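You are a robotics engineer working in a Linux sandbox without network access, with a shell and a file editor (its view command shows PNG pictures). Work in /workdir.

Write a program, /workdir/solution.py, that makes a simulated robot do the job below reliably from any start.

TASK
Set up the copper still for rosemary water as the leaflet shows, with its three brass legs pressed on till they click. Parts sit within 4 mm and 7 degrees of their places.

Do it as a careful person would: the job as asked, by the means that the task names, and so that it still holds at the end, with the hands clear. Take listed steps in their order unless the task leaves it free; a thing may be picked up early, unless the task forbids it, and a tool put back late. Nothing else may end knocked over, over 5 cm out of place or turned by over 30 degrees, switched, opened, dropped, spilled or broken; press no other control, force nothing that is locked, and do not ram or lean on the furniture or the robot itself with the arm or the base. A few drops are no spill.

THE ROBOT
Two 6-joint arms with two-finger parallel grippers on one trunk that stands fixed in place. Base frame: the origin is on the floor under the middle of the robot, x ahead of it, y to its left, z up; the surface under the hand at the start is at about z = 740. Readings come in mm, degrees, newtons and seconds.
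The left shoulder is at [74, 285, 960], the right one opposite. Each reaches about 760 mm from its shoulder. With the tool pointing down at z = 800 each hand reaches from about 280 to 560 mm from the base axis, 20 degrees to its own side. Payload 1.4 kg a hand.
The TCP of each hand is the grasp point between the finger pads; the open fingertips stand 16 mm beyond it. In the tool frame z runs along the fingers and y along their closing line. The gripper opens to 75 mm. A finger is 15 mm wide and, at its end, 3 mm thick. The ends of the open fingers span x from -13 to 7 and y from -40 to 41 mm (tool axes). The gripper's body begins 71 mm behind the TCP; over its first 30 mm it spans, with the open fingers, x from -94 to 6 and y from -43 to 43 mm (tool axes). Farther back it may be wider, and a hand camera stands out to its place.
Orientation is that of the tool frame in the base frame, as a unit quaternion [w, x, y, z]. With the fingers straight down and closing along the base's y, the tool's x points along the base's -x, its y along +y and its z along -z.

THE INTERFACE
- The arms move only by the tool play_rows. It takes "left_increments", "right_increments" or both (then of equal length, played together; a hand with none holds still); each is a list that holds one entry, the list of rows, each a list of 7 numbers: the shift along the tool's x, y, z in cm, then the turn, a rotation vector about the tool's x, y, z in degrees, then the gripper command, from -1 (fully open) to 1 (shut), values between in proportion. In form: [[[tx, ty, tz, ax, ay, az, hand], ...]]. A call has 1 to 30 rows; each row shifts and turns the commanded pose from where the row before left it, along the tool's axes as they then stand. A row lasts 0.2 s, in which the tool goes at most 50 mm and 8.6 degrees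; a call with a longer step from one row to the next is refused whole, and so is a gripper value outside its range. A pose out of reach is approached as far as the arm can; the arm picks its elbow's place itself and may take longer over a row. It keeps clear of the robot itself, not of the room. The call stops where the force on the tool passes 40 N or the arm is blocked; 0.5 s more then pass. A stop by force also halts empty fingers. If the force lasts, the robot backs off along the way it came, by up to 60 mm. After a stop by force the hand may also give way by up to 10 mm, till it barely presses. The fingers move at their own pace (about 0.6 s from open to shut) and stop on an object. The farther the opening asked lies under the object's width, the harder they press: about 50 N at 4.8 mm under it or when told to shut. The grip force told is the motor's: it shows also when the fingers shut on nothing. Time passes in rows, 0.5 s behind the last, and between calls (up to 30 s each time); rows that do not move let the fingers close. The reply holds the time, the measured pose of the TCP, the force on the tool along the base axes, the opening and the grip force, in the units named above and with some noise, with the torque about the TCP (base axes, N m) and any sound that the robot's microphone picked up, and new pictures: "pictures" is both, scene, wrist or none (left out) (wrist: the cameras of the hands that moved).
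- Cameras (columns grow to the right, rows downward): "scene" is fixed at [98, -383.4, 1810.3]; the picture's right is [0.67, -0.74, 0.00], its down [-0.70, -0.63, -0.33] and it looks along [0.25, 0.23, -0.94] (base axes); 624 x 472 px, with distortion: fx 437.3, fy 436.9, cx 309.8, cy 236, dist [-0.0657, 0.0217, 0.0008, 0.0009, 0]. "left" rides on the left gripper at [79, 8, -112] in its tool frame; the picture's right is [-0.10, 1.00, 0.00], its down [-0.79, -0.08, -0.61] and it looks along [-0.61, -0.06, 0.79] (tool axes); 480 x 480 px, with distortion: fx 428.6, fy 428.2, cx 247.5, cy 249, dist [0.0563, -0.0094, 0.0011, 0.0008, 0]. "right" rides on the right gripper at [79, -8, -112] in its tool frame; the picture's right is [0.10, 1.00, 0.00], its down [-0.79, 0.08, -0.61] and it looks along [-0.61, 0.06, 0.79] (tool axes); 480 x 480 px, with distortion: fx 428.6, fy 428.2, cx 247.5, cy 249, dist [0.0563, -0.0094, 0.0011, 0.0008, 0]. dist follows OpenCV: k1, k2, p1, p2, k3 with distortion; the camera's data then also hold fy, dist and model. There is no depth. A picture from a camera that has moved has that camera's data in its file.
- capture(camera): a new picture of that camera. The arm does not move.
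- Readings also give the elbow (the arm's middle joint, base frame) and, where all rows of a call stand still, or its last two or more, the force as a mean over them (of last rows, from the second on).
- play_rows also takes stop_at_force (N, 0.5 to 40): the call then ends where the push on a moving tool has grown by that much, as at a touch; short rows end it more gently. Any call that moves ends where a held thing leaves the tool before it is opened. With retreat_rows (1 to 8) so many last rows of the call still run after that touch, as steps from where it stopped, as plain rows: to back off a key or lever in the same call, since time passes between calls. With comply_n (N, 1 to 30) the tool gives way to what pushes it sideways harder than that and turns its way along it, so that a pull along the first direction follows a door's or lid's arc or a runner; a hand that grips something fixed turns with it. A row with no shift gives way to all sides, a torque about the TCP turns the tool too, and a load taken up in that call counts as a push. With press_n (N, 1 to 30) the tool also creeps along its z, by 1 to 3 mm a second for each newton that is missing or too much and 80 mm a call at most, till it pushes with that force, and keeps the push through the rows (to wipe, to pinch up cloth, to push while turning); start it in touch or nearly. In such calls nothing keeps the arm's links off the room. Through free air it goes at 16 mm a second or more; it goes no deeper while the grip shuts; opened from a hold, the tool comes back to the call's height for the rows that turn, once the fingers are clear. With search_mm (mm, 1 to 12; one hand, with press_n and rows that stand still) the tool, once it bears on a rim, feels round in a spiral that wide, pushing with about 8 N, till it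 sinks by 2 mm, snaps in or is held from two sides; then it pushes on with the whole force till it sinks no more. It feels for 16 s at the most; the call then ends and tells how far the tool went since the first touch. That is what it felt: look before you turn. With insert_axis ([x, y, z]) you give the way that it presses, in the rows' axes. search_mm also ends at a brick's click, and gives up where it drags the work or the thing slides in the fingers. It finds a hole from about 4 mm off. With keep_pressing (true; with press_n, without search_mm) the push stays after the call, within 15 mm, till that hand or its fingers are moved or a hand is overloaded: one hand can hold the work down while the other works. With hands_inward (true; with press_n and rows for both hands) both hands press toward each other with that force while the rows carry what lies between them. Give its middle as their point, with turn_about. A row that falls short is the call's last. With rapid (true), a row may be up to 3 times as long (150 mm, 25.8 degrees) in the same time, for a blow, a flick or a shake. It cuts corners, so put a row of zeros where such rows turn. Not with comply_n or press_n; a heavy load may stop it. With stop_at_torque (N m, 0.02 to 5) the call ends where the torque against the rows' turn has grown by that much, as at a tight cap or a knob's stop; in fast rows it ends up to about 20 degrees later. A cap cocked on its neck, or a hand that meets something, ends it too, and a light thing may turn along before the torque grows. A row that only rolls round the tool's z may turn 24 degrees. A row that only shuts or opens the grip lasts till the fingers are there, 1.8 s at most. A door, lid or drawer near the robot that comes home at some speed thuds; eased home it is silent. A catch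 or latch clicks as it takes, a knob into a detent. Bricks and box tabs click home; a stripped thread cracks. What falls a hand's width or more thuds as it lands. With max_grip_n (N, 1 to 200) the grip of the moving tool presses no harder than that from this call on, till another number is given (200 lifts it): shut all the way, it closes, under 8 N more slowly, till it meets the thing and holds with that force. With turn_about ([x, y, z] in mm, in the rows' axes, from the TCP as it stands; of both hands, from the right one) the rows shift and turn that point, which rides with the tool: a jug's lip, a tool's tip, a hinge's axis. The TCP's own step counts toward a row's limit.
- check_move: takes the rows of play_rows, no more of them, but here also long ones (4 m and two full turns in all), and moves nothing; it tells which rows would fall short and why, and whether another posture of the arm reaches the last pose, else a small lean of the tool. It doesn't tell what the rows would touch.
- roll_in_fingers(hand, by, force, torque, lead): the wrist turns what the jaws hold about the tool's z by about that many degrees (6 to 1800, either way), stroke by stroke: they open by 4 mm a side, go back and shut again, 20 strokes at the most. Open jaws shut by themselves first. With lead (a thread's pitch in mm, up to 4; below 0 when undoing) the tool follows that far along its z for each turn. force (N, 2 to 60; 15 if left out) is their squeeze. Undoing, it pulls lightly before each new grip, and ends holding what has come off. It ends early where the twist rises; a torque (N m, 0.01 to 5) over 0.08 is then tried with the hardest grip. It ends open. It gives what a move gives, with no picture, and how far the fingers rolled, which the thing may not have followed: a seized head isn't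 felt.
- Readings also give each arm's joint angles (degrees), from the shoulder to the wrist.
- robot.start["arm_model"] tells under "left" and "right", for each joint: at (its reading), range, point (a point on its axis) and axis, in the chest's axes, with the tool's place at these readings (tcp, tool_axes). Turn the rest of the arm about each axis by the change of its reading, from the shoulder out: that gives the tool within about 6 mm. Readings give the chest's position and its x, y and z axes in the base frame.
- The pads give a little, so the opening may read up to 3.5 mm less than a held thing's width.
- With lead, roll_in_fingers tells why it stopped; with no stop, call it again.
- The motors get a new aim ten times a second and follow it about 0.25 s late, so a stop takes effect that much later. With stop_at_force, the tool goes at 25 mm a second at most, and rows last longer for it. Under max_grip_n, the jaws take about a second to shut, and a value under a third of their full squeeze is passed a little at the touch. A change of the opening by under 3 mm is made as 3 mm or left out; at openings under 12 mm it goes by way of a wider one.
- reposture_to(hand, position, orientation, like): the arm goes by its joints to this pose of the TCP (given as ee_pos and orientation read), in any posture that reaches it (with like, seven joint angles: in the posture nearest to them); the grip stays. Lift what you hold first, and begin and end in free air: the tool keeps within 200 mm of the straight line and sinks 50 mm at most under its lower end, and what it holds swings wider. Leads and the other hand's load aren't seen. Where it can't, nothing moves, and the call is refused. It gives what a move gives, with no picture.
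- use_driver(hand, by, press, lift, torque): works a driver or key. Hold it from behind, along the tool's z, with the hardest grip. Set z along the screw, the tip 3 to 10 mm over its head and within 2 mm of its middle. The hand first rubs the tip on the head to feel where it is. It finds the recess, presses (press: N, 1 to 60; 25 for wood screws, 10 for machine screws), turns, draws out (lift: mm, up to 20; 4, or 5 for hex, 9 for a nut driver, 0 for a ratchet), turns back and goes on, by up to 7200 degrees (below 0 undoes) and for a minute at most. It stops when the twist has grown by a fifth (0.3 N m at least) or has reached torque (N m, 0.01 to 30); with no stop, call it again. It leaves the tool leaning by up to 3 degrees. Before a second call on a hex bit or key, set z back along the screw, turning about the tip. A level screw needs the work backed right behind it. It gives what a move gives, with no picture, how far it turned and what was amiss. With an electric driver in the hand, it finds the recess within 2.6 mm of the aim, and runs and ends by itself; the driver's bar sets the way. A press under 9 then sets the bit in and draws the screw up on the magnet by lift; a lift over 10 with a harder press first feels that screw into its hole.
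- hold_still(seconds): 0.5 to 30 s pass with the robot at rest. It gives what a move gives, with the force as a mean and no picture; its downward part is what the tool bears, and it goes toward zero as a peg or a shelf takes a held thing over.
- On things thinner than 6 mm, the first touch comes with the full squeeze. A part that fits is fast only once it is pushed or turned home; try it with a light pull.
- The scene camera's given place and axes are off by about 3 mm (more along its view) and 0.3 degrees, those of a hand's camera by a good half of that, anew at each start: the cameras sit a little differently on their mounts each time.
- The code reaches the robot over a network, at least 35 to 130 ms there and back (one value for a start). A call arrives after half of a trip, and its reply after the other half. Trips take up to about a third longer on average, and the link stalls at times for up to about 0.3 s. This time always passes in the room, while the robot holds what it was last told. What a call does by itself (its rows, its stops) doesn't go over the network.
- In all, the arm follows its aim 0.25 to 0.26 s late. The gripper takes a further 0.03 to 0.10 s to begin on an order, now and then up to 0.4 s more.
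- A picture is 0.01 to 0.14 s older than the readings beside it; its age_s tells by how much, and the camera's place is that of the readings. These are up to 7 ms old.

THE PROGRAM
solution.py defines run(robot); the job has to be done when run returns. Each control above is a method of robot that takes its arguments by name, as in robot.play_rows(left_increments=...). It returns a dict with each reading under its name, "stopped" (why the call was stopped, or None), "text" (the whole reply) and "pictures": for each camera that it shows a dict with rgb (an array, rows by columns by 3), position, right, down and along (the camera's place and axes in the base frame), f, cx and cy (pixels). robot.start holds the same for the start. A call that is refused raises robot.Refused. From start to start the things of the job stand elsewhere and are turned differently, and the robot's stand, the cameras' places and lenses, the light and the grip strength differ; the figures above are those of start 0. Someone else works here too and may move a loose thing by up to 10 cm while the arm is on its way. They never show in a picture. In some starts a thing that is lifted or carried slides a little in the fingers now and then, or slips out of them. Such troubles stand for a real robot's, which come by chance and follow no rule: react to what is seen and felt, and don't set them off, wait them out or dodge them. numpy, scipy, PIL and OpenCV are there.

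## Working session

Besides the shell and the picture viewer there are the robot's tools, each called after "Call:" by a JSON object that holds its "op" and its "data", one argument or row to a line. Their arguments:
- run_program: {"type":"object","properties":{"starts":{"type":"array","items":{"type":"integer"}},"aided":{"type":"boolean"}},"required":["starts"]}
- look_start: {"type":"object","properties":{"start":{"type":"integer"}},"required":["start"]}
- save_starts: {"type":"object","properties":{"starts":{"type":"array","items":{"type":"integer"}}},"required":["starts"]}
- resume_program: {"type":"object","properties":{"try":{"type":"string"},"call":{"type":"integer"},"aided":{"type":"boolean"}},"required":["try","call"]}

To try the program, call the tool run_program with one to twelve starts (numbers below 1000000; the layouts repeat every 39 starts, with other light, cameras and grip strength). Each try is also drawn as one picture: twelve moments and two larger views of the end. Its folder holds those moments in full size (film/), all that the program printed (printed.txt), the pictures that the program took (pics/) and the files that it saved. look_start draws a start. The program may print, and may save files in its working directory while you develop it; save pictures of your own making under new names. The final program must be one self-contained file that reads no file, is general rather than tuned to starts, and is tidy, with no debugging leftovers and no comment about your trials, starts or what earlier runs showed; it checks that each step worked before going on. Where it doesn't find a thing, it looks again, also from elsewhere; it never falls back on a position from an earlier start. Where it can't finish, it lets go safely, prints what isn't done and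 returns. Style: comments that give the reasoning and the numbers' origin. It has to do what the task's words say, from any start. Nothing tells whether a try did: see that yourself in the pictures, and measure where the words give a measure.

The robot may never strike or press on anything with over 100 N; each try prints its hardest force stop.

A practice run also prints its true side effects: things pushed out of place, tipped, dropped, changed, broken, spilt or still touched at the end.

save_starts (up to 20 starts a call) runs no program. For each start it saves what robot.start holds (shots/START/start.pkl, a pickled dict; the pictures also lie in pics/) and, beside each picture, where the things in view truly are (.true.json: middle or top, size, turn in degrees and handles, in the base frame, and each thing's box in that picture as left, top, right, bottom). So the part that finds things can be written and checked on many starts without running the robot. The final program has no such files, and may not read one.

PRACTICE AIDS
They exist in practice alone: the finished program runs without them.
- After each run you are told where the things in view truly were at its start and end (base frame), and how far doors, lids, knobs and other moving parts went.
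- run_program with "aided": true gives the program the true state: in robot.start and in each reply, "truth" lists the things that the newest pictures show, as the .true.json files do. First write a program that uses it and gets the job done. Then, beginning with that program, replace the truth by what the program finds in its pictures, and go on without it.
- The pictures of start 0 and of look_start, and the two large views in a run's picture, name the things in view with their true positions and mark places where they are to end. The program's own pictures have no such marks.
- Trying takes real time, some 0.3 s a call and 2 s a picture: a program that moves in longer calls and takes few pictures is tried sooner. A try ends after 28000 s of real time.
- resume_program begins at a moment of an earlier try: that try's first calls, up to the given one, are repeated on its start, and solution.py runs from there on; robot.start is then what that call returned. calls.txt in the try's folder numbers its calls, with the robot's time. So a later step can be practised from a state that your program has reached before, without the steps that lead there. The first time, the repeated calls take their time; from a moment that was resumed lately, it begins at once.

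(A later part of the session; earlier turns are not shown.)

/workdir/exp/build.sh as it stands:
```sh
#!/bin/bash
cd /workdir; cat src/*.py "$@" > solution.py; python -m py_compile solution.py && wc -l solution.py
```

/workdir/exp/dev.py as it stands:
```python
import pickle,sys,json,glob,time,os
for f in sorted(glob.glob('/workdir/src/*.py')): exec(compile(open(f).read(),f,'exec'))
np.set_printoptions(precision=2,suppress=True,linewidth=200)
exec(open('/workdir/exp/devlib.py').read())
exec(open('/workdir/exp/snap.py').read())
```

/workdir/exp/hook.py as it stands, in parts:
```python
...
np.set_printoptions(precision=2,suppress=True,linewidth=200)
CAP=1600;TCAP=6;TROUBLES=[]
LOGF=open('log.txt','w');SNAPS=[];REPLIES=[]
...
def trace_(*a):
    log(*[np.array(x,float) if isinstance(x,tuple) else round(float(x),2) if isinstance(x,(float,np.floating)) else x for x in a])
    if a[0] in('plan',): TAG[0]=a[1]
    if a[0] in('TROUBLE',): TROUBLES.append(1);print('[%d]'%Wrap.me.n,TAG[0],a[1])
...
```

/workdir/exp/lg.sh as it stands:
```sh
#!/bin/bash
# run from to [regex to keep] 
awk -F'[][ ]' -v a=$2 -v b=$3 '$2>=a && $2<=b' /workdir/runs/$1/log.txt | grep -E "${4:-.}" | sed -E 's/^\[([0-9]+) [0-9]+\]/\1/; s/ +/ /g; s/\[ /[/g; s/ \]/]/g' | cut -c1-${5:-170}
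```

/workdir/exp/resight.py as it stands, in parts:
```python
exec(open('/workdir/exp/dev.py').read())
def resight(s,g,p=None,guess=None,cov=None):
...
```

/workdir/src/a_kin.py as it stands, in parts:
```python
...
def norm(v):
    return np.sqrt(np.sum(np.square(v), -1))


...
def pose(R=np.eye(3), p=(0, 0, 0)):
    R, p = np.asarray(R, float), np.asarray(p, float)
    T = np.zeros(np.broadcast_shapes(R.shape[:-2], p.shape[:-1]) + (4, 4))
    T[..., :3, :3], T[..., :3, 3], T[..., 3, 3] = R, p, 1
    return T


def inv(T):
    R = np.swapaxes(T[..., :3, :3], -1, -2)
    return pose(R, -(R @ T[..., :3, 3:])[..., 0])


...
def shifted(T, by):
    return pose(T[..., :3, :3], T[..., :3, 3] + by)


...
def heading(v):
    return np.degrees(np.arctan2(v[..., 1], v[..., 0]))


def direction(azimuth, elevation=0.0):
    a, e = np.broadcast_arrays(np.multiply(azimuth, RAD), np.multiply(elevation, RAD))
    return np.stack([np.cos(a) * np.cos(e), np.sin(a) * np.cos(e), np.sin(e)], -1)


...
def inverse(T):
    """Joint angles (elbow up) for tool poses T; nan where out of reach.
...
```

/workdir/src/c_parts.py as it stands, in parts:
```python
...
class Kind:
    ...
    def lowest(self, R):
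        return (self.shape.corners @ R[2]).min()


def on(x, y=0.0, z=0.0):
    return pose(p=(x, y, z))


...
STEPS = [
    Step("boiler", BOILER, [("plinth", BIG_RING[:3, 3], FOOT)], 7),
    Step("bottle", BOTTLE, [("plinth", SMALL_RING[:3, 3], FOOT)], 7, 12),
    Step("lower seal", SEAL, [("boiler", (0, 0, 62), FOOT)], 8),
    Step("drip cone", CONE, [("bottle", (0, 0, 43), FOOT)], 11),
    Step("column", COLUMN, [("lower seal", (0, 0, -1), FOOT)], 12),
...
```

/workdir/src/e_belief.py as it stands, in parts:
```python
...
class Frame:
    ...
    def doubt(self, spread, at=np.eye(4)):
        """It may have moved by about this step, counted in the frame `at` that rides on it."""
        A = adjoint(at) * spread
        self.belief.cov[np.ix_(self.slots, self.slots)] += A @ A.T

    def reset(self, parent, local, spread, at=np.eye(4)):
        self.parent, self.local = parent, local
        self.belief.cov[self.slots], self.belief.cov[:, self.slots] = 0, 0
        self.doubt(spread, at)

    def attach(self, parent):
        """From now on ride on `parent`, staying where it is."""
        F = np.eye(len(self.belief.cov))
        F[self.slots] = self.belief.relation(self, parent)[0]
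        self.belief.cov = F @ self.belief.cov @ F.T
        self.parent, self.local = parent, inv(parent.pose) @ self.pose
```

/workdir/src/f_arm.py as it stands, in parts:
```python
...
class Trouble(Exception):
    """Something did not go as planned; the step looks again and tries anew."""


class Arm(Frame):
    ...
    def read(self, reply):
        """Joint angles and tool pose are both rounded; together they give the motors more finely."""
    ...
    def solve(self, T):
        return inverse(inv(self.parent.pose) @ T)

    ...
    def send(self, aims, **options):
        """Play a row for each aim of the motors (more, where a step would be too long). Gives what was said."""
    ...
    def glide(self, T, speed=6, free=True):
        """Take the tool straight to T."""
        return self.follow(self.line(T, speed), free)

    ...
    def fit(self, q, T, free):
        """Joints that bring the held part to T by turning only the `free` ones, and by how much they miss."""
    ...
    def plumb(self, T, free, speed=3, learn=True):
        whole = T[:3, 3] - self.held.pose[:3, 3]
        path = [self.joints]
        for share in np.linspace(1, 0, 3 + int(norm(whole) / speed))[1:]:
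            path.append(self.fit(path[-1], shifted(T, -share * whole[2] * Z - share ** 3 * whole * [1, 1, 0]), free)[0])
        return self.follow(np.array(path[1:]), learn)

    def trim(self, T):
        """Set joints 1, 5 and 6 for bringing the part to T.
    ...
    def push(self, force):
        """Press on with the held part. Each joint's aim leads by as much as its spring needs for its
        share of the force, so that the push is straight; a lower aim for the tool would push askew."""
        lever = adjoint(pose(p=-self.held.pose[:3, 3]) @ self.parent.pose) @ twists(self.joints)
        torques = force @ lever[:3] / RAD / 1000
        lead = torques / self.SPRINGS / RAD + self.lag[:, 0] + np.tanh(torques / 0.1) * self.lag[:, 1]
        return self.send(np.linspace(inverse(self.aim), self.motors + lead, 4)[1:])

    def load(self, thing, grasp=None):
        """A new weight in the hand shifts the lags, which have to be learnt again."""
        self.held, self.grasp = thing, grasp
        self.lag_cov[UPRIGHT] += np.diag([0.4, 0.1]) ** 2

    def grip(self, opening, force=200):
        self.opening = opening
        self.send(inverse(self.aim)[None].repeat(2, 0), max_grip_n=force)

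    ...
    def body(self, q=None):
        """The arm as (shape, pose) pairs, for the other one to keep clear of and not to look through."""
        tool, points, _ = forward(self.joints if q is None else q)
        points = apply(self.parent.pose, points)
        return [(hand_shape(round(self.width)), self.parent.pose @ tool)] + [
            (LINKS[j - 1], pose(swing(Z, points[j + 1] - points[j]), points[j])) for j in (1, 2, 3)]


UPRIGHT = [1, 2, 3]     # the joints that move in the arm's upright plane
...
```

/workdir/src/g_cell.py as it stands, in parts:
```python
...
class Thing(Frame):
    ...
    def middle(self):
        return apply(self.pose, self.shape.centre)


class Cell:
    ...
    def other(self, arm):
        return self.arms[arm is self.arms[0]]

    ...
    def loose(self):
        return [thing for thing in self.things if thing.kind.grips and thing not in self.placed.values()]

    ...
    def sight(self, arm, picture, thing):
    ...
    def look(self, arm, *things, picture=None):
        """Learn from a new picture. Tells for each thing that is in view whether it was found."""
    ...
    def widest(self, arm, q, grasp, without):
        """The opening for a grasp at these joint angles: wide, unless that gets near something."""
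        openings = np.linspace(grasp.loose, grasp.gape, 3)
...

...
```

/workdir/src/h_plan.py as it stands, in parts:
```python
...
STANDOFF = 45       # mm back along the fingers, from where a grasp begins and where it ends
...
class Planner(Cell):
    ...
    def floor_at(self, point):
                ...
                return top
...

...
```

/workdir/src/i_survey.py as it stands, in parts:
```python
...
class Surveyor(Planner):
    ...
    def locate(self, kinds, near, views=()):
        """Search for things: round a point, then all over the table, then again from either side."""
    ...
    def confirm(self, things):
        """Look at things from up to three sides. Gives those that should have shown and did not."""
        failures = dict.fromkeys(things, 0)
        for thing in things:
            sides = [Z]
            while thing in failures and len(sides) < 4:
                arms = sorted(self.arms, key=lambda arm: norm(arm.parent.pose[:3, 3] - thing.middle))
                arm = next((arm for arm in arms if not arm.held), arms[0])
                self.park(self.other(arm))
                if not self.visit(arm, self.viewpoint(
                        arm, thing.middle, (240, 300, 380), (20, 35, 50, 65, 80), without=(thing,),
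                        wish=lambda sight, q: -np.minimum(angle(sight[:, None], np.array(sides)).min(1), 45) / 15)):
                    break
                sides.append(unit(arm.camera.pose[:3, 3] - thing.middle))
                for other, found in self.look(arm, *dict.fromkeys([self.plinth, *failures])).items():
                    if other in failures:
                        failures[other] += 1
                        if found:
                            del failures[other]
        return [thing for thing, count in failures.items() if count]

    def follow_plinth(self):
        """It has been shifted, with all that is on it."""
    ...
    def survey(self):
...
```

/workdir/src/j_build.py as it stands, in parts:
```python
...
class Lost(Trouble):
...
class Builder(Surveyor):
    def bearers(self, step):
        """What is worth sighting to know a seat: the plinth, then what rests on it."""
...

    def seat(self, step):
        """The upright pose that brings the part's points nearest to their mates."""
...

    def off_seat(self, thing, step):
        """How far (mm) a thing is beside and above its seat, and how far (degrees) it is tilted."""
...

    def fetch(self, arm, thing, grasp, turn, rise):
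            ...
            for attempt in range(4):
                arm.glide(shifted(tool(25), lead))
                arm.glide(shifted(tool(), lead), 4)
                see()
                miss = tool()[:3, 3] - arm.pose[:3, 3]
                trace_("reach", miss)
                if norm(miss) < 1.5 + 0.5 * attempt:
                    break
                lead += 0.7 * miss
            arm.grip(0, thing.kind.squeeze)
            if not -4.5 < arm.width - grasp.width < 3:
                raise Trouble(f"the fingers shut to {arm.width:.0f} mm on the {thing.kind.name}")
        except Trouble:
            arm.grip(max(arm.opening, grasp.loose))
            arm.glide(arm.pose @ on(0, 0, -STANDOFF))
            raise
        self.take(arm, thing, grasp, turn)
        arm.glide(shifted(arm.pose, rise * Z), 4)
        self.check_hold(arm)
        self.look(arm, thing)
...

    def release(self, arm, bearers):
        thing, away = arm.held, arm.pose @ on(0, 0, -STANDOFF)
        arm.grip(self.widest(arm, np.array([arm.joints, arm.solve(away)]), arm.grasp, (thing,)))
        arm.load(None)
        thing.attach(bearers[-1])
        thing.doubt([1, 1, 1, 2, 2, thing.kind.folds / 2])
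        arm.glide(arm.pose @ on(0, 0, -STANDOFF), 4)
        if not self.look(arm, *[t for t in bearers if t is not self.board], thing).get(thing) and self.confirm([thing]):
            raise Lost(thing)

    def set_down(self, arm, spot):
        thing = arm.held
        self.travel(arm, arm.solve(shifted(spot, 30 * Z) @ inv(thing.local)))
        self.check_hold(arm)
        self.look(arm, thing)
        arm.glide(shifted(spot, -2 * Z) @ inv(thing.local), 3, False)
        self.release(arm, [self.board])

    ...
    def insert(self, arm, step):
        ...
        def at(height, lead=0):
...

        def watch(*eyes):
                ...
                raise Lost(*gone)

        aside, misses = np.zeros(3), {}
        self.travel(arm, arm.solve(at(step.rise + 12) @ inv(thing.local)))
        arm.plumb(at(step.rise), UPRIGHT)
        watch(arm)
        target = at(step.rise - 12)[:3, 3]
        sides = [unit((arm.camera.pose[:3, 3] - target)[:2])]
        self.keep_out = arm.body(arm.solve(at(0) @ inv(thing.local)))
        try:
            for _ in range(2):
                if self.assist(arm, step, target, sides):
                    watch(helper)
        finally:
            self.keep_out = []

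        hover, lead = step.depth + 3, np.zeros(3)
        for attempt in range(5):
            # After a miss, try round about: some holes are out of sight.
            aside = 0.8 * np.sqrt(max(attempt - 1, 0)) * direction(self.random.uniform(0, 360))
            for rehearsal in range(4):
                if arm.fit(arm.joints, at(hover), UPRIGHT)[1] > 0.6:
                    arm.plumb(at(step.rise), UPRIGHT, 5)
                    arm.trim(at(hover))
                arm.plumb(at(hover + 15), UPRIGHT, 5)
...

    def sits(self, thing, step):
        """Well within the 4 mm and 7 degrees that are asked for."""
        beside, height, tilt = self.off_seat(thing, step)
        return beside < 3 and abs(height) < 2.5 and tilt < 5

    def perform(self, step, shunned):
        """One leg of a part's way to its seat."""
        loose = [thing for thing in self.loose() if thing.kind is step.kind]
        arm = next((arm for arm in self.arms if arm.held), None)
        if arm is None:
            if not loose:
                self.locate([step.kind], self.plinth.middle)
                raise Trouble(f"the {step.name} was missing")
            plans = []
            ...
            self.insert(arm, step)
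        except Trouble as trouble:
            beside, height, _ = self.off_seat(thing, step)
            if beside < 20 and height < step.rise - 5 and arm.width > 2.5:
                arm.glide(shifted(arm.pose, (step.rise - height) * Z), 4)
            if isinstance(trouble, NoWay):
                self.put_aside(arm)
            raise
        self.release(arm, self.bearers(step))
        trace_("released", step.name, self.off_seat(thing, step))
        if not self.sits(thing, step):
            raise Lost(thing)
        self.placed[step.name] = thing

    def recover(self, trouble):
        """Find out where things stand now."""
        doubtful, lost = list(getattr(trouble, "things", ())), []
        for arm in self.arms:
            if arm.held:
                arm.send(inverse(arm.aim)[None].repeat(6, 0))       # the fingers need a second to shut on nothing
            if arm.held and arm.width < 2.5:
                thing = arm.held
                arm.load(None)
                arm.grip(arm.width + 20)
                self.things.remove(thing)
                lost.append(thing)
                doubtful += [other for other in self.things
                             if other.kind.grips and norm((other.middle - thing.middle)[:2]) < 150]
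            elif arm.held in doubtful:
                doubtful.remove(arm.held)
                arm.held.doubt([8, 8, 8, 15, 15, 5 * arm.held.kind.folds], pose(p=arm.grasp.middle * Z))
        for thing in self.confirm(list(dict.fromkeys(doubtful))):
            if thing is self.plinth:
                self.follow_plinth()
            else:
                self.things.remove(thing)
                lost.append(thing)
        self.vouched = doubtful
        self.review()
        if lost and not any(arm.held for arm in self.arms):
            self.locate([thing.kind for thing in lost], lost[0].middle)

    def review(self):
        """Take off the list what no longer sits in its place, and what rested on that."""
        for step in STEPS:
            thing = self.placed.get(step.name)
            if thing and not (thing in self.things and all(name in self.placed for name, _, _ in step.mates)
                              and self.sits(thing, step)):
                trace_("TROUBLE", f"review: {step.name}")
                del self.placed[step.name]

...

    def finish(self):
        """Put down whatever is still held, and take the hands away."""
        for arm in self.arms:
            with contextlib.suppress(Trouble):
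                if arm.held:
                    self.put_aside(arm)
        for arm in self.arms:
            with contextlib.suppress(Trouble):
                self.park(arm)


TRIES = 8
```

```bash
cd /workdir; cat > exp/sub.py <<'E'
def _path(f): return '/workdir/'+f if '/' in f else '/workdir/src/%s.py'%f
def sub(f,a,b):
    f=_path(f);s=open(f).read();assert s.count(a)==1,(f,a,s.count(a));open(f,'w').write(s.replace(a,b))
def between(f,a,b,new):
    f=_path(f);s=open(f).read();assert s.count(a)==1,(f,a,s.count(a));i=s.index(a);j=s.index(b,i) if b else len(s);open(f,'w').write(s[:i]+new+s[j:])
E
cp -r src /tmp/src_016; python /tmp/e.py; grep -n "relax" src/*.py
cat > /tmp/e.py <<'E'
exec(open('/workdir/exp/sub.py').read())
sub('j_build','''                lead += 0.7 * miss
''','''                lead += 0.7 * miss
            else:
                raise Trouble(f"the fingers do not get round the {thing.kind.name}")
''')
sub('j_build','''        self.keep_out = arm.body(arm.solve(at(0) @ inv(thing.local)))
''','''        self.keep_out = [piece for back in (0, STANDOFF)
                         for piece in arm.body(arm.solve(at(0) @ inv(thing.local) @ on(0, 0, -back)))]
''')
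between('j_build','        hover, lead = step.depth + 3, np.zeros(3)','    def sits(self','''        hover, lead, clicks = step.depth + 3, np.zeros(3), arm.clicks
        for attempt in range(6):
            # After two misses, try round about: some holes are out of sight.
            aside = 0.5 * np.sqrt(max(attempt - 1, 0)) * direction(self.random.uniform(0, 360))
            for rehearsal in range(4):
                if arm.fit(arm.joints, at(hover), UPRIGHT)[1] > 0.6:
                    arm.plumb(at(step.rise), UPRIGHT, 5)
                    arm.trim(at(hover))
                arm.plumb(at(hover + 15), UPRIGHT, 5)
                # A joint that would hardly turn on the way down would only jerk: it stays too.
                turning = abs(arm.fit(arm.joints, at(0), UPRIGHT)[0] - arm.joints)[UPRIGHT]
                free = [j for j, change in zip(UPRIGHT, turning) if change > 0.8 or change > turning.min()]
                arm.plumb(at(hover, lead), free, learn=rehearsal + attempt == 0)
                miss = (at(hover) - thing.pose)[:3, 3] * [1, 1, 0]
                outward = direction(heading(at(0)[:3, 3] - arm.parent.pose[:3, 3]))
                lead += (0.8 if rehearsal + attempt else 0.4) * outward * (outward @ miss)
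                watch()
                trace_("hover", step.name, miss, outward @ miss, arm.fit(arm.joints, at(hover), UPRIGHT)[1], self.off_seat(thing, step), free)
                if arm.fit(arm.joints, at(hover), UPRIGHT)[1] < 0.7 + 0.15 * rehearsal and abs(outward @ miss) < 1.5:
                    break
            else:
                continue
            arm.plumb(at(hover + 15), free, 5)
            # First only into the mouth: should it stand on the rim, the push stays light.
            for height in (step.depth - 8, -2) if step.depth > 8 else (-2,):
                arm.plumb(at(height, lead), free, learn=False)
                for nudge in range(3):
                    trace_("down", height, (thing.pose - at(0))[:3, 3], self.off_seat(thing, step), arm.force)
                    if self.off_seat(thing, step)[1] < max(height, 0) + 3 or nudge == 2:
                        break
                    # The joints' friction keeps a chamfer from guiding the part: lead it to the middle.
                    watch()
                    miss = (at(0) - thing.pose)[:3, 3] * [1, 1, 0]
                    arm.plumb(at(height, 0.5 * miss), [0] + UPRIGHT, 2, False)
                if self.off_seat(thing, step)[1] > max(height, 0) + 3.5:
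                    break
            watch()
            _, height, tilt = self.off_seat(thing, step)
            trace_("seen", (thing.pose - at(0))[:3, 3], self.off_seat(thing, step))
            if step.clicks and height < step.depth - 3:
                self.press(arm, step, clicks)
            if arm.clicks > clicks if step.clicks else height < 2.5 and tilt < 5:
                return
            arm.plumb(at(step.rise), UPRIGHT, 5, False)
            watch()
        raise Trouble(f"the {step.name} does not go in")

    def press(self, arm, step, clicks):
        """Push a leg until it clicks, harder by stages; such fits take 6 to 30 N."""
        for force in range(6, 37, 3):
            if arm.clicks > clicks:
                break
            arm.push(-force * Z)
            trace_("press", force, (arm.held.pose - self.seat(step))[:3, 3], self.off_seat(arm.held, step), arm.force, arm.reply["text"][-150:] * (arm.clicks > clicks))
        arm.push(np.zeros(3))

''')
sub('j_build','''        self.release(arm, self.bearers(step))
        trace_(''','''        if step.clicks:     # from now on it is one piece with the plinth, and must not be pulled at
            self.placed[step.name], thing.fast = thing, True
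        self.release(arm, self.bearers(step), self.seat(step))
        trace_(''')
between('j_build','    def release(self, arm, bearers):','    def set_down(','''    def release(self, arm, bearers, seat=None):
        thing, away = arm.held, arm.pose @ on(0, 0, -STANDOFF)
        arm.grip(self.widest(arm, np.array([arm.joints, arm.solve(away)]), arm.grasp, (thing,)))
        arm.load(None)
        thing.attach(bearers[-1])
        thing.doubt([1, 1, 1, 2, 2, thing.kind.folds / 2])
        if thing.fast:
            thing.reset(self.plinth, inv(self.plinth.pose) @ seat, [0.2, 0.2, 0.2, 0.4, 0.4, 0])
        arm.glide(arm.pose @ on(0, 0, -STANDOFF), 4)
        if not self.look(arm, *[t for t in bearers if t is not self.board], thing).get(thing) and self.confirm([thing]):
            raise Lost(thing)

''')
sub('i_survey','''        failures = dict.fromkeys(things, 0)
''','''        failures = dict.fromkeys([thing for thing in things if not thing.fast], 0)
''')
sub('j_build','''            if thing and not (thing in self.things''','''            if thing and not thing.fast and not (thing in self.things''')
E
python /tmp/e.py; exp/build.sh exp/hook.py; sed -n 1,12p exp/resight.py
```

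```text
2156 solution.py
exec(open('/workdir/exp/dev.py').read())
def resight(s,g,p=None,guess=None,cov=None):
    p=p or picture(s);cam=inv(s['cam'])
    others=[(KINDS[k].shape,cam@T) for i,(k,T) in enumerate(s['things']) if i!=g['i']]+[(TABLE_SHAPE,cam@T) for k,T in s['things'] if k=='board']
    return Sighting(p,KINDS[g['name']].shape,g['guess'] if guess is None else guess,g['cov'] if cov is None else cov,others)
if __name__=='__main__':
    L=load(sys.argv[1])
    for s in L['snaps']:
        if int(sys.argv[2])<=s['n']<=int(sys.argv[3]):
            for g in s['sights'][::-1]:
                if g['name'].startswith(sys.argv[4]):
                    S=resight(s,g);print(s['n'],s['side'][0],'old %.2f new %.2f edge %.2f fill %.2f'%(g['q'],S.quality,S.edge,S.fill),S.step.round(1));break
```

```bash
cd /workdir; cat > /tmp/e.py <<'E'
exec(open('/workdir/exp/sub.py').read())
sub('f_arm','''    """Something did not go as planned; the step looks again and tries anew."""
''','''    """Something did not go as planned; the step looks again, also at `things`, and tries anew."""
    things = ()
''')
sub('i_survey','''        """Look at things from up to three sides. Gives those that should have shown and did not."""''','''        """Look at things from up to three sides. Gives those not found, but for any that the still hides."""''')
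sub('i_survey','failures.items() if count]','failures.items() if count or thing in self.loose()]')
between('j_build','    def sits(self','    def perform(','''    def sits(self, thing, step, leeway=0.0):
        """Without leeway, well within the 4 mm and 7 degrees that are asked for."""
        beside, height, tilt = self.off_seat(thing, step)
        return beside < 3 + leeway and abs(height) < 2.5 + leeway and tilt < 5 + leeway

''')
between('j_build','    def recover(self, trouble):','    def finish(self)','''    def recover(self, step, doubtful):
        """Find out where things stand now."""
        doubtful, lost = list(doubtful), []
        for arm in self.arms:
            if thing := arm.held:
                arm.send(inverse(arm.aim)[None].repeat(6, 0))       # the fingers need a second to shut on nothing
                if arm.width > 2.5:
                    if thing in doubtful:
                        doubtful.remove(thing)
                        thing.doubt([8, 8, 8, 15, 15, 5 * thing.kind.folds], pose(p=arm.grasp.middle * Z))
                    continue
                arm.load(None)
                arm.grip(arm.width + 20)
                # It has dropped: into its seat if it was over that, else nearly straight down.
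                doubtful += [other for other in self.things
                             if other.kind.grips and norm((other.middle - thing.middle)[:2]) < 150]
                below = shifted(thing.pose, (self.floor_at(thing.middle) - thing.kind.lowest(thing.pose[:3, :3])
                                             - thing.pose[2, 3]) * Z)
                over = thing.kind is step.kind and self.off_seat(thing, step)[0] < 15
                thing.reset(None, self.seat(step) if over else below, [3, 3, 2, 4, 4, thing.kind.folds])
        for thing in self.confirm(list(dict.fromkeys(doubtful))):
            if thing is self.plinth:
                self.follow_plinth()
            else:
                self.things.remove(thing)
                lost.append(thing)
        self.vouched = doubtful
        self.review()
        if lost and not any(arm.held for arm in self.arms):
            self.locate([thing.kind for thing in lost], lost[0].middle)

    def review(self):
        """Take off the list what no longer sits in its place, and what rested on that."""
        for step in STEPS:
            thing = self.placed.get(step.name)
            if thing and not thing.fast and not (
                    thing in self.things and all(name in self.placed for name, _, _ in step.mates)
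                    and self.sits(thing, step, 1.5)):
                trace_("TROUBLE", f"review: {step.name}")
                del self.placed[step.name]

    def undone(self):
        return [step for step in STEPS if step.name not in self.placed]

    def build(self):
        """The steps in order. After any trouble, and at the end, see how things stand."""
        self.survey()
        self.vouched, shunned, tries = [], {step: [] for step in STEPS}, dict.fromkeys(STEPS, 0)
        while self.undone() and tries[step := self.undone()[0]] < TRIES:
            tries[step] += 1
            try:
                self.perform(step, shunned[step])
                if self.undone():
                    continue
                doubtful = self.placed.values()
            except Trouble as trouble:
                trace_("TROUBLE", trouble)
                doubtful = trouble.things
            with contextlib.suppress(Trouble):
                self.recover(step, doubtful)

''')
sub('exp/hook.py','CAP=1600;TCAP=6','CAP=1700;TCAP=4')
E
python /tmp/e.py; exp/build.sh exp/hook.py
```

```text
2160 solution.py
```

Call:
{"op": "run_program", "data": {
  "starts": [15,22],
  "aided": true
}}

```text
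start 15: the program ran to its end; ended at 1460 s after 747 calls; force stops 1, the hardest at 40 N; side effects: st boiler on the floor; st seal0 on the floor; st column on the floor; st basket on the floor; st seal1 on the floor; st funnel on the floor; picture: runs/018_start15/film.png
truly, at the start (base frame, mm): still plinth middle [493.0, -40.0, 764.0], turned -90.0 degrees; copper boiler middle [553.0, 182.0, 783.0], turned -90.0 degrees; red seal middle [438.0, 185.0, 753.0], turned -90.0 degrees; copper column middle [574.0, 353.0, 779.0], turned -179.0 degrees; herb basket middle [346.0, 192.0, 780.0], turned -90.0 degrees; red seal middle [393.0, 290.0, 753.0], turned 164.0 degrees; copper dome middle [490.0, 315.0, 779.0], turned 164.0 degrees; blue bottle middle [323.0, -221.0, 775.0], turned -180.0 degrees; drip cone middle [334.0, -468.0, 756.0], turned -66.0 degrees; cooler cradle middle [589.0, -277.0, 756.0], turned -92.0 degrees; copper cooler middle [616.0, -426.0, 778.0], turned 158.0 degrees; copper coil middle [541.0, -470.0, 787.0], turned 176.0 degrees; arched pipe middle [353.0, -40.0, 785.0], turned -90.0 degrees; dial thermometer middle [484.0, -403.0, 763.0], turned 156.0 degrees; brass leg middle [433.0, -230.0, 798.0], turned -90.0 degrees; brass leg middle [433.0, -276.0, 798.0], turned -90.0 degrees
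truly, at the end (base frame, mm): still plinth middle [575.0, -213.0, 785.0], turned 155.0 degrees; copper dome middle [155.0, -235.0, 885.0], turned -171.0 degrees; cooler cradle middle [690.0, -225.0, 748.0], turned -108.0 degrees; copper cooler middle [630.0, -426.0, 776.0], turned 153.0 degrees; copper coil middle [625.0, -482.0, 761.0], turned 75.0 degrees; arched pipe middle [353.0, -40.0, 785.0], turned -90.0 degrees; dial thermometer middle [480.0, -428.0, 763.0], turned 180.0 degrees; brass leg middle [480.0, -164.0, 849.0], turned 105.0 degrees; brass leg middle [422.0, -325.0, 799.0], turned -90.0 degrees; still kit board middle [458.0, -40.0, 754.0], turned -90.0 degrees; still leaflet middle [822.0, -88.0, 873.0], turned -80.0 degrees
[503] herb basket the herb basket is not where it was
[654] leg 1 the right arm stopped: stopped in row 3 (right hand): the force on the tool passed its limit at 40 N (the readings are from after the stop); the commanded pose is now the measured one
[685] leg 1 the plinth is not where it was
[731] leg 1 the plinth is not where it was
[747] leg 1 the right arm stopped: out of reach
FAILED leg 1 RuntimeError('dev cap')

start 22: the program ran to its end; ended at 1615 s after 809 calls; force stops 0; side effects: st column on the floor; st dome on the floor; picture: runs/018_start22/film.png
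truly, at the start (base frame, mm): still plinth middle [393.0, -90.0, 764.0], turned -90.0 degrees; copper boiler middle [453.0, 132.0, 783.0], turned -90.0 degrees; red seal middle [338.0, 135.0, 753.0], turned -90.0 degrees; copper column middle [490.0, 300.0, 779.0], turned 156.0 degrees; herb basket middle [246.0, 142.0, 780.0], turned -90.0 degrees; red seal middle [256.0, 282.0, 753.0], turned -99.0 degrees; copper dome middle [389.0, 238.0, 779.0], turned -152.0 degrees; blue bottle middle [207.0, -129.0, 775.0], turned 116.0 degrees; drip cone middle [304.0, -444.0, 764.0], turned -131.0 degrees; cooler cradle middle [450.0, -322.0, 756.0], turned -90.0 degrees; copper cooler middle [481.0, -464.0, 778.0], turned 131.0 degrees; copper coil middle [223.0, -516.0, 787.0], turned -97.0 degrees; arched pipe middle [253.0, -90.0, 785.0], turned -90.0 degrees; dial thermometer middle [345.0, -523.0, 755.0], turned 81.0 degrees; brass leg middle [333.0, -280.0, 798.0], turned -90.0 degrees; brass leg middle [333.0, -326.0, 798.0], turned -90.0 degrees
truly, at the end (base frame, mm): still plinth middle [306.0, -166.0, 812.0], turned 4.0 degrees; copper boiler middle [267.0, -59.0, 791.0], turned -92.0 degrees; red seal middle [375.0, -88.0, 753.0], turned 158.0 degrees; herb basket middle [225.0, -107.0, 767.0], turned -18.0 degrees; red seal middle [219.0, -120.0, 768.0], turned 33.0 degrees; copper dome middle [-514.0, -632.0, 24.0], turned 20.0 degrees; blue bottle middle [174.0, -170.0, 757.0], turned -132.0 degrees; drip cone middle [201.0, -155.0, 758.0], turned -119.0 degrees; cooler cradle middle [450.0, -322.0, 756.0], turned -90.0 degrees; copper coil middle [170.0, -593.0, 761.0], turned 6.0 degrees; arched pipe middle [206.0, -81.0, 754.0], turned -76.0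 degrees; brass leg middle [336.0, -289.0, 799.0], turned -90.0 degrees; brass leg middle [333.0, -326.0, 798.0], turned -88.0 degrees; still kit board middle [358.0, -90.0, 754.0], turned -90.0 degrees; still leaflet middle [677.0, -154.0, 873.0], turned -95.0 degrees
[698] leg 1 the plinth is not where it was
[754] leg 1 the plinth is not where it was
[774] leg 1 the right arm stopped: stopped in row 17 (right hand): the held thing left the tool; the commanded pose is now the measured one
[809] leg 1 review: bottle
[809] leg 1 review: drip cone
FAILED leg 1 RuntimeError('dev cap')
```

```bash
cd /workdir; exp/lg.sh 018_start15 200 750 'plan|hover|down|seen|press|rele|TROU' 190
```

```text
209 hover boiler [0.81 -1.05 -0.] 1.24 0.45 [0.71 11.69 0.43] [1, 2, 3]
211 down -2 [0.36 -0.69 0.3] [0.78 0.3 0.42] [0.7 -0.3 1.8]
213 seen [0.31 -0.76 0.37] [0.82 0.37 0.31]
216 released boiler [1.1 -0.34 0.33]
216 plan bottle 4.42 right 10 18 1 False [325.42 -221.93 773.72]
258 hover bottle [1.54 0.27 -0.] 1.51 0.6 [1.11 12.98 0.35] [1, 2, 3]
265 hover bottle [-0.52 -1.05 -0.] -0.91 0.78 [1.13 10.76 0.82] [1, 2, 3]
267 down -2 [-0.84 0.25 0.39] [0.87 0.39 0.91] [-0.5 -0.8 3.5]
269 seen [-0.74 0.37 0.22] [0.83 0.22 0.44]
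272 released bottle [0.72 -0.61 0.21]
272 plan lower seal 4.82 left 20 8 23 False [439.04 185.25 752.59]
308 hover lower seal [-0.6 0.56 -0.] -0.81 0.73 [1.66 14.17 0.39] [1, 2, 3]
315 hover lower seal [1.08 -0.75 -0.] 1.31 1.08 [1.62 12.55 3.56] [1, 2, 3]
322 hover lower seal [1.28 -0.28 -0.] 1.24 0.67 [3.12 12.35 5.93] [1, 2, 3]
324 down -2 [0.12 -0.64 -0.26] [0.66 -0.26 0.33] [0.2 -1.3 0.1]
326 seen [-0.2 -0.53 0.07] [0.57 0.07 0.32]
329 released lower seal [0.54 0.29 0.29]
329 plan drip cone 4.41 right 10 32 22 False [336.59 -468.45 758.08]
371 hover drip cone [-0.69 -0.48 -0.] -0.83 0.5 [1.27 17.33 1.54] [1, 2, 3]
373 down 3 [-0.79 0.41 3.2] [0.89 3.2 0.27] [-0.7 -1.9 1.9]
374 down -2 [-1. 0.27 0.11] [1.03 0.11 0.35] [0. 0.1 2.7]
376 seen [-0.69 0.44 0.17] [0.82 0.17 0.75]
379 released drip cone [0.9 -0.01 0.12]
379 plan column 4.54 left 20 50 0 False [574.19 353.56 778.28]
421 hover column [0.58 -0.38 -0.] 0.7 0.84 [0.89 16.07 0.37] [2, 3]
428 hover column [0.03 0.23 -0.] -0.1 0.27 [0.45 16.82 0.47] [2, 3]
430 down 4 [-0.63 0.38 1.69] [0.74 1.69 0.61] [7. -4.3 0.6]
431 down -2 [-1.01 0.54 -0.74] [1.14 -0.74 0.63] [-4.1 2.9 -1.1]
433 seen [-0.51 -0. -0.07] [0.51 -0.07 0.57]
436 released column [0.56 0.15 0.28]
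436 plan herb basket 4.66 left 30 12 23 False [346.78 191.86 779.37]
477 hover herb basket [0.23 -0.2 0.] 0.3 1.3 [1.23 47.88 1.18] [2, 3]
484 hover herb basket [-0.99 0.7 0.] -1.21 0.4 [1.2 49.48 0.74] [2, 3]
486 down 39 [-1.06 0.54 36.44] [1.19 36.44 0.81] [2.1 -1.4 0.8]
487 down -2 [0.07 0.12 1.44] [0.14 1.44 0.78] [2. -0.9 0.]
489 seen [-0.65 -0.48 0.98] [0.81 0.98 1.06]
503 TROUBLE the herb basket is not where it was
509 plan upper seal 4.97 left 30 8 0 False [393.71 290.09 752.55]
539 hover upper seal [-0.09 0.11 -0.] -0.13 0.34 [0.5 15.01 0.84] [2, 3]
541 down -2 [-0.02 -0.09 0.64] [0.09 0.64 1.16] [1.9 -0.7 2.7]
543 seen [-0.17 -0.15 0.52] [0.23 0.52 1.12]
546 released upper seal [0.25 -0.14 0.21]
546 plan dome 4.62 left 30 16 0 False [490.73 315.69 777.81]
581 hover dome [-0.19 0.28 0.] -0.31 2.1 [2.15 12.48 0.69] [2, 3]
590 hover dome [0.04 -0.79 0.] 0.45 0.57 [0.57 12.54 0.7] [2, 3]
592 down 4 [0.79 0.42 2.61] [0.89 2.61 0.69] [3.5 -2.6 2.]
593 down -2 [0.82 0.31 -0.14] [0.87 -0.14 0.56] [4.3 -2.4 2.6]
595 seen [-0.56 0.58 -0.03] [0.81 -0.03 0.46]
598 released dome [0.77 0.28 0.5]
598 plan leg 1 4.4 right 10 14 0 False [436.08 -275.73 798.02]
637 hover leg 1 [1.08 0.47 -0.] 1.18 0.25 [1.26 16.12 0.33] [2, 3]
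639 down 4 [-0.38 -0.18 4.01] [0.42 4.01 0.39] [5.6 2. -0.6]
640 down -2 [0.39 0.27 1.38] [0.48 1.38 0.56] [1.3 0.5 2.1]
642 seen [0.22 0.18 1.06] [0.28 1.06 0.46]
643 press 6 [-0.98 0.22 -0.45] [1.01 -0.45 0.27] [-4.3 -0.8 6.3] 
644 press 9 [-1.03 0.37 -0.96] [1.09 -0.96 0.24] [0.3 0.7 10.6] 
645 press 12 [-1.42 0.75 -1.46] [1.61 -1.46 0.22] [0.7 1. 14.4] 
646 press 15 [-1.39 0.73 -2.98] [1.57 -2.98 0.19] [0.2 -1.5 15.6] 
647 press 18 [-1.57 0.65 -3.91] [1.7 -3.91 0.2] [0.2 -0.7 19.8] 
648 press 21 [-1.83 0.55 -4.78] [1.91 -4.78 0.27] [0.6 -1.1 22.1] 
649 press 24 [-3.54 -0.08 -6.23] [3.54 -6.23 0.5] [0.9 -0.9 25.5] 
650 press 27 [-5.04 -0.67 -9.2] [5.08 -9.2 0.9] [-0.8 -1.2 26.4] 
651 press 30 [-6.23 -1.17 -19.06] [6.34 -19.06 1.35] [-0.2 -0.6 26.1] 
654 TROUBLE the right arm stopped: stopped in row 3 (right hand): the force on the tool passed its limit at 40 N (the readings are from after the stop); the commanded pose is now the measure
685 TROUBLE the plinth is not where it was
731 TROUBLE the plinth is not where it was
747 TROUBLE the right arm stopped: out of reach
```

```bash
cd /workdir; exp/lg.sh 018_start22 200 810 'plan|hover|down|seen|press|rele|TROU' 190
```

```text
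219 plan boiler 4.39 left 20 50 22 False [452.16 132.23 780.98]
259 hover boiler [0. 0.55 0.] -0.38 0.92 [1.89 11.11 0.34] [1, 2, 3]
266 hover boiler [-0.23 -0.33 -0.] 0.07 0.29 [0.29 10.57 0.16] [1, 2, 3]
268 down -2 [0.72 0.17 0.23] [0.74 0.23 0.21] [-1.5 1.6 2.6]
270 seen [0.48 0.15 0.54] [0.51 0.54 0.16]
273 released boiler [0.52 -0.35 0.45]
273 plan bottle 4.82 right 10 18 0 False [205.2 -127.95 774.41]
321 hover bottle [0.35 0.43 0.] 0.49 0.52 [1.24 10.36 2.34] [1, 2, 3]
323 down -2 [0.32 -0.5 -0.1] [0.59 -0.1 0.59] [-2. -1.3 3.1]
325 seen [1.02 -0.15 0.24] [1.03 0.24 0.66]
328 released bottle [0.9 0.2 0.4]
328 plan lower seal 4.79 right 20 8 4 False [336.2 135.79 753.36]
367 hover lower seal [0.34 0.61 -0.] 0.65 0.15 [0.52 12.22 0.1] [1, 2, 3]
369 down -2 [0.31 -0.11 -0.52] [0.33 -0.52 0.1] [-0.6 0.1 3.9]
371 seen [0.37 -0.1 0.] [0.38 0. 0.21]
374 released lower seal [0.28 -0.26 0.28]
374 plan drip cone 4.43 right 10 32 22 False [302.8 -443.9 766.03]
413 hover drip cone [0.74 -0.25 -0.] 0.58 0.21 [0.2 14.96 0.42] [1, 2, 3]
415 down 3 [-0.27 1.18 3.39] [1.21 3.39 0.45] [0. -0.2 1.8]
416 down -2 [-1.08 1.25 0.21] [1.65 0.21 0.46] [-1.6 -1.3 3.9]
418 seen [-0.67 1.01 0.26] [1.21 0.26 0.53]
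421 released drip cone [1.09 0.68 0.22]
421 plan column 4.4 left 20 50 0 False [487.83 300.93 778.24]
454 hover column [-0.21 1.4 -0.] -1.13 0.55 [1.13 17.53 0.36] [1, 2, 3]
456 down 4 [-0.44 -0.01 5.42] [0.44 5.42 0.34] [0.3 0. 0.7]
457 down -2 [-0.5 0.03 0.23] [0.5 0.23 0.31] [-0.7 2. 0.9]
459 seen [-0.71 -0.16 0.5] [0.73 0.5 0.11]
462 released column [0.96 0.41 0.32]
462 plan herb basket 4.42 left 20 12 21 False [244. 143.19 779.32]
500 hover herb basket [0.12 0.08 -0.] 0.03 1.15 [1.13 50.92 0.97] [2, 3]
507 hover herb basket [-0.57 1.2 0.] -1.25 0.42 [1.56 49.82 0.57] [2, 3]
509 down 39 [-1.14 0.88 39.7] [1.44 39.7 1.05] [1.8 -1.9 2.2]
510 down -2 [-0.45 0.74 -0.2] [0.87 -0.2 0.77] [2.4 -2.1 2.6]
512 seen [-1.4 0.33 -0.16] [1.44 -0.16 1.08]
515 released herb basket [2.06 -0.3 1.43]
515 plan upper seal 5.36 left 20 8 20 False [253.42 282.38 754.02]
556 hover upper seal [1.11 -1.35 -0.] 1.74 1.55 [1.21 13.08 3.89] [2, 3]
562 hover upper seal [-0.23 0.06 -0.] -0.21 0.2 [0.25 13.9 0.31] [2, 3]
564 down -2 [-0.08 0.32 0.25] [0.33 0.25 0.7] [2.9 -2.5 2.9]
566 seen [-0.43 -0.32 0.33] [0.54 0.33 0.58]
569 released upper seal [0.32 0.08 0.24]
569 plan dome 4.41 left 20 16 0 False [387.38 238.77 778.01]
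604 hover dome [-0.91 1.28 0.] -1.55 1.59 [2.37 14.94 0.4] [2, 3]
611 hover dome [1.5 -1.31 -0.] 1.99 0.74 [2.05 15.34 0.3] [1, 2, 3]
618 hover dome [-0.38 1.21 0.] -1.13 0.61 [1.33 15.12 0.16] [2, 3]
620 down 4 [-0.98 -0.48 2.38] [1.09 2.38 0.56] [4.7 -4.2 1.1]
621 down -2 [-0.8 -0.6 -0.01] [1. -0.01 0.55] [2.2 -2.1 2.3]
623 seen [-0.83 -0.52 0.02] [0.98 0.02 0.53]
626 released dome [0.87 -0.17 0.35]
626 plan leg 1 4.39 right 20 14 23 False [332.24 -372.02 798.09]
659 hover leg 1 [0.56 -0.24 -0.] 0.46 0.93 [1.3 17.55 0.44] [1, 2, 3]
666 hover leg 1 [-0.14 0.16 -0.] -0.09 0.07 [0.2 15.41 0.12] [1, 2, 3]
668 down 4 [0.29 -0.01 4.01] [0.29 4.01 0.12] [-1.5 0.3 0.8]
669 down -2 [0.41 0.05 1.11] [0.41 1.11 0.08] [0.8 -0.2 4.7]
671 seen [0.1 0.1 1.14] [0.14 1.14 0.03]
672 press 6 [-0.92 -0.22 0.57] [0.95 0.57 0.15] [2.2 -0.3 7.2] 
673 press 9 [-1.51 -0.36 -0.14] [1.55 -0.14 0.29] [-0.8 0.2 10.4] 
674 press 12 [-1.99 -0.5 -0.63] [2.05 -0.63 0.37] [-0.8 0.4 13.1] 
675 press 15 [-2.11 -0.05 -2.01] [2.11 -2.01 0.43] [1.8 -0.8 17.4] 
676 press 18 [-2.95 -0.07 -2.48] [2.95 -2.48 0.59] [-0.6 0. 19.6] 
677 press 21 [-5.46 -0.83 -3.77] [5.52 -3.77 0.95] [-1. -0.7 22.1] 
678 press 24 [-6.82 -1.27 -4.74] [6.94 -4.74 1.12] [2.8 0.7 24.5] 
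679 press 27 [-9.26 -1.89 -8.14] [9.45 -8.14 1.77] [1.3 1.2 27.5] 
680 press 30 [-9.71 -2.04 -8.83] [9.92 -8.83 1.84] [-0.1 0.2 30.] 
681 press 33 [-10.09 -2.17 -9.23] [10.32 -9.23 1.92] [2. -0.1 33.7] 
682 press 36 [-10.37 -2.08 -9.44] [10.58 -9.44 1.95] [0.4 0. 36.2] 
698 TROUBLE the plinth is not where it was
754 TROUBLE the plinth is not where it was
774 TROUBLE the right arm stopped: stopped in row 17 (right hand): the held thing left the tool; the commanded pose is now the measured one
809 TROUBLE review: bottle
809 TROUBLE review: drip cone
```

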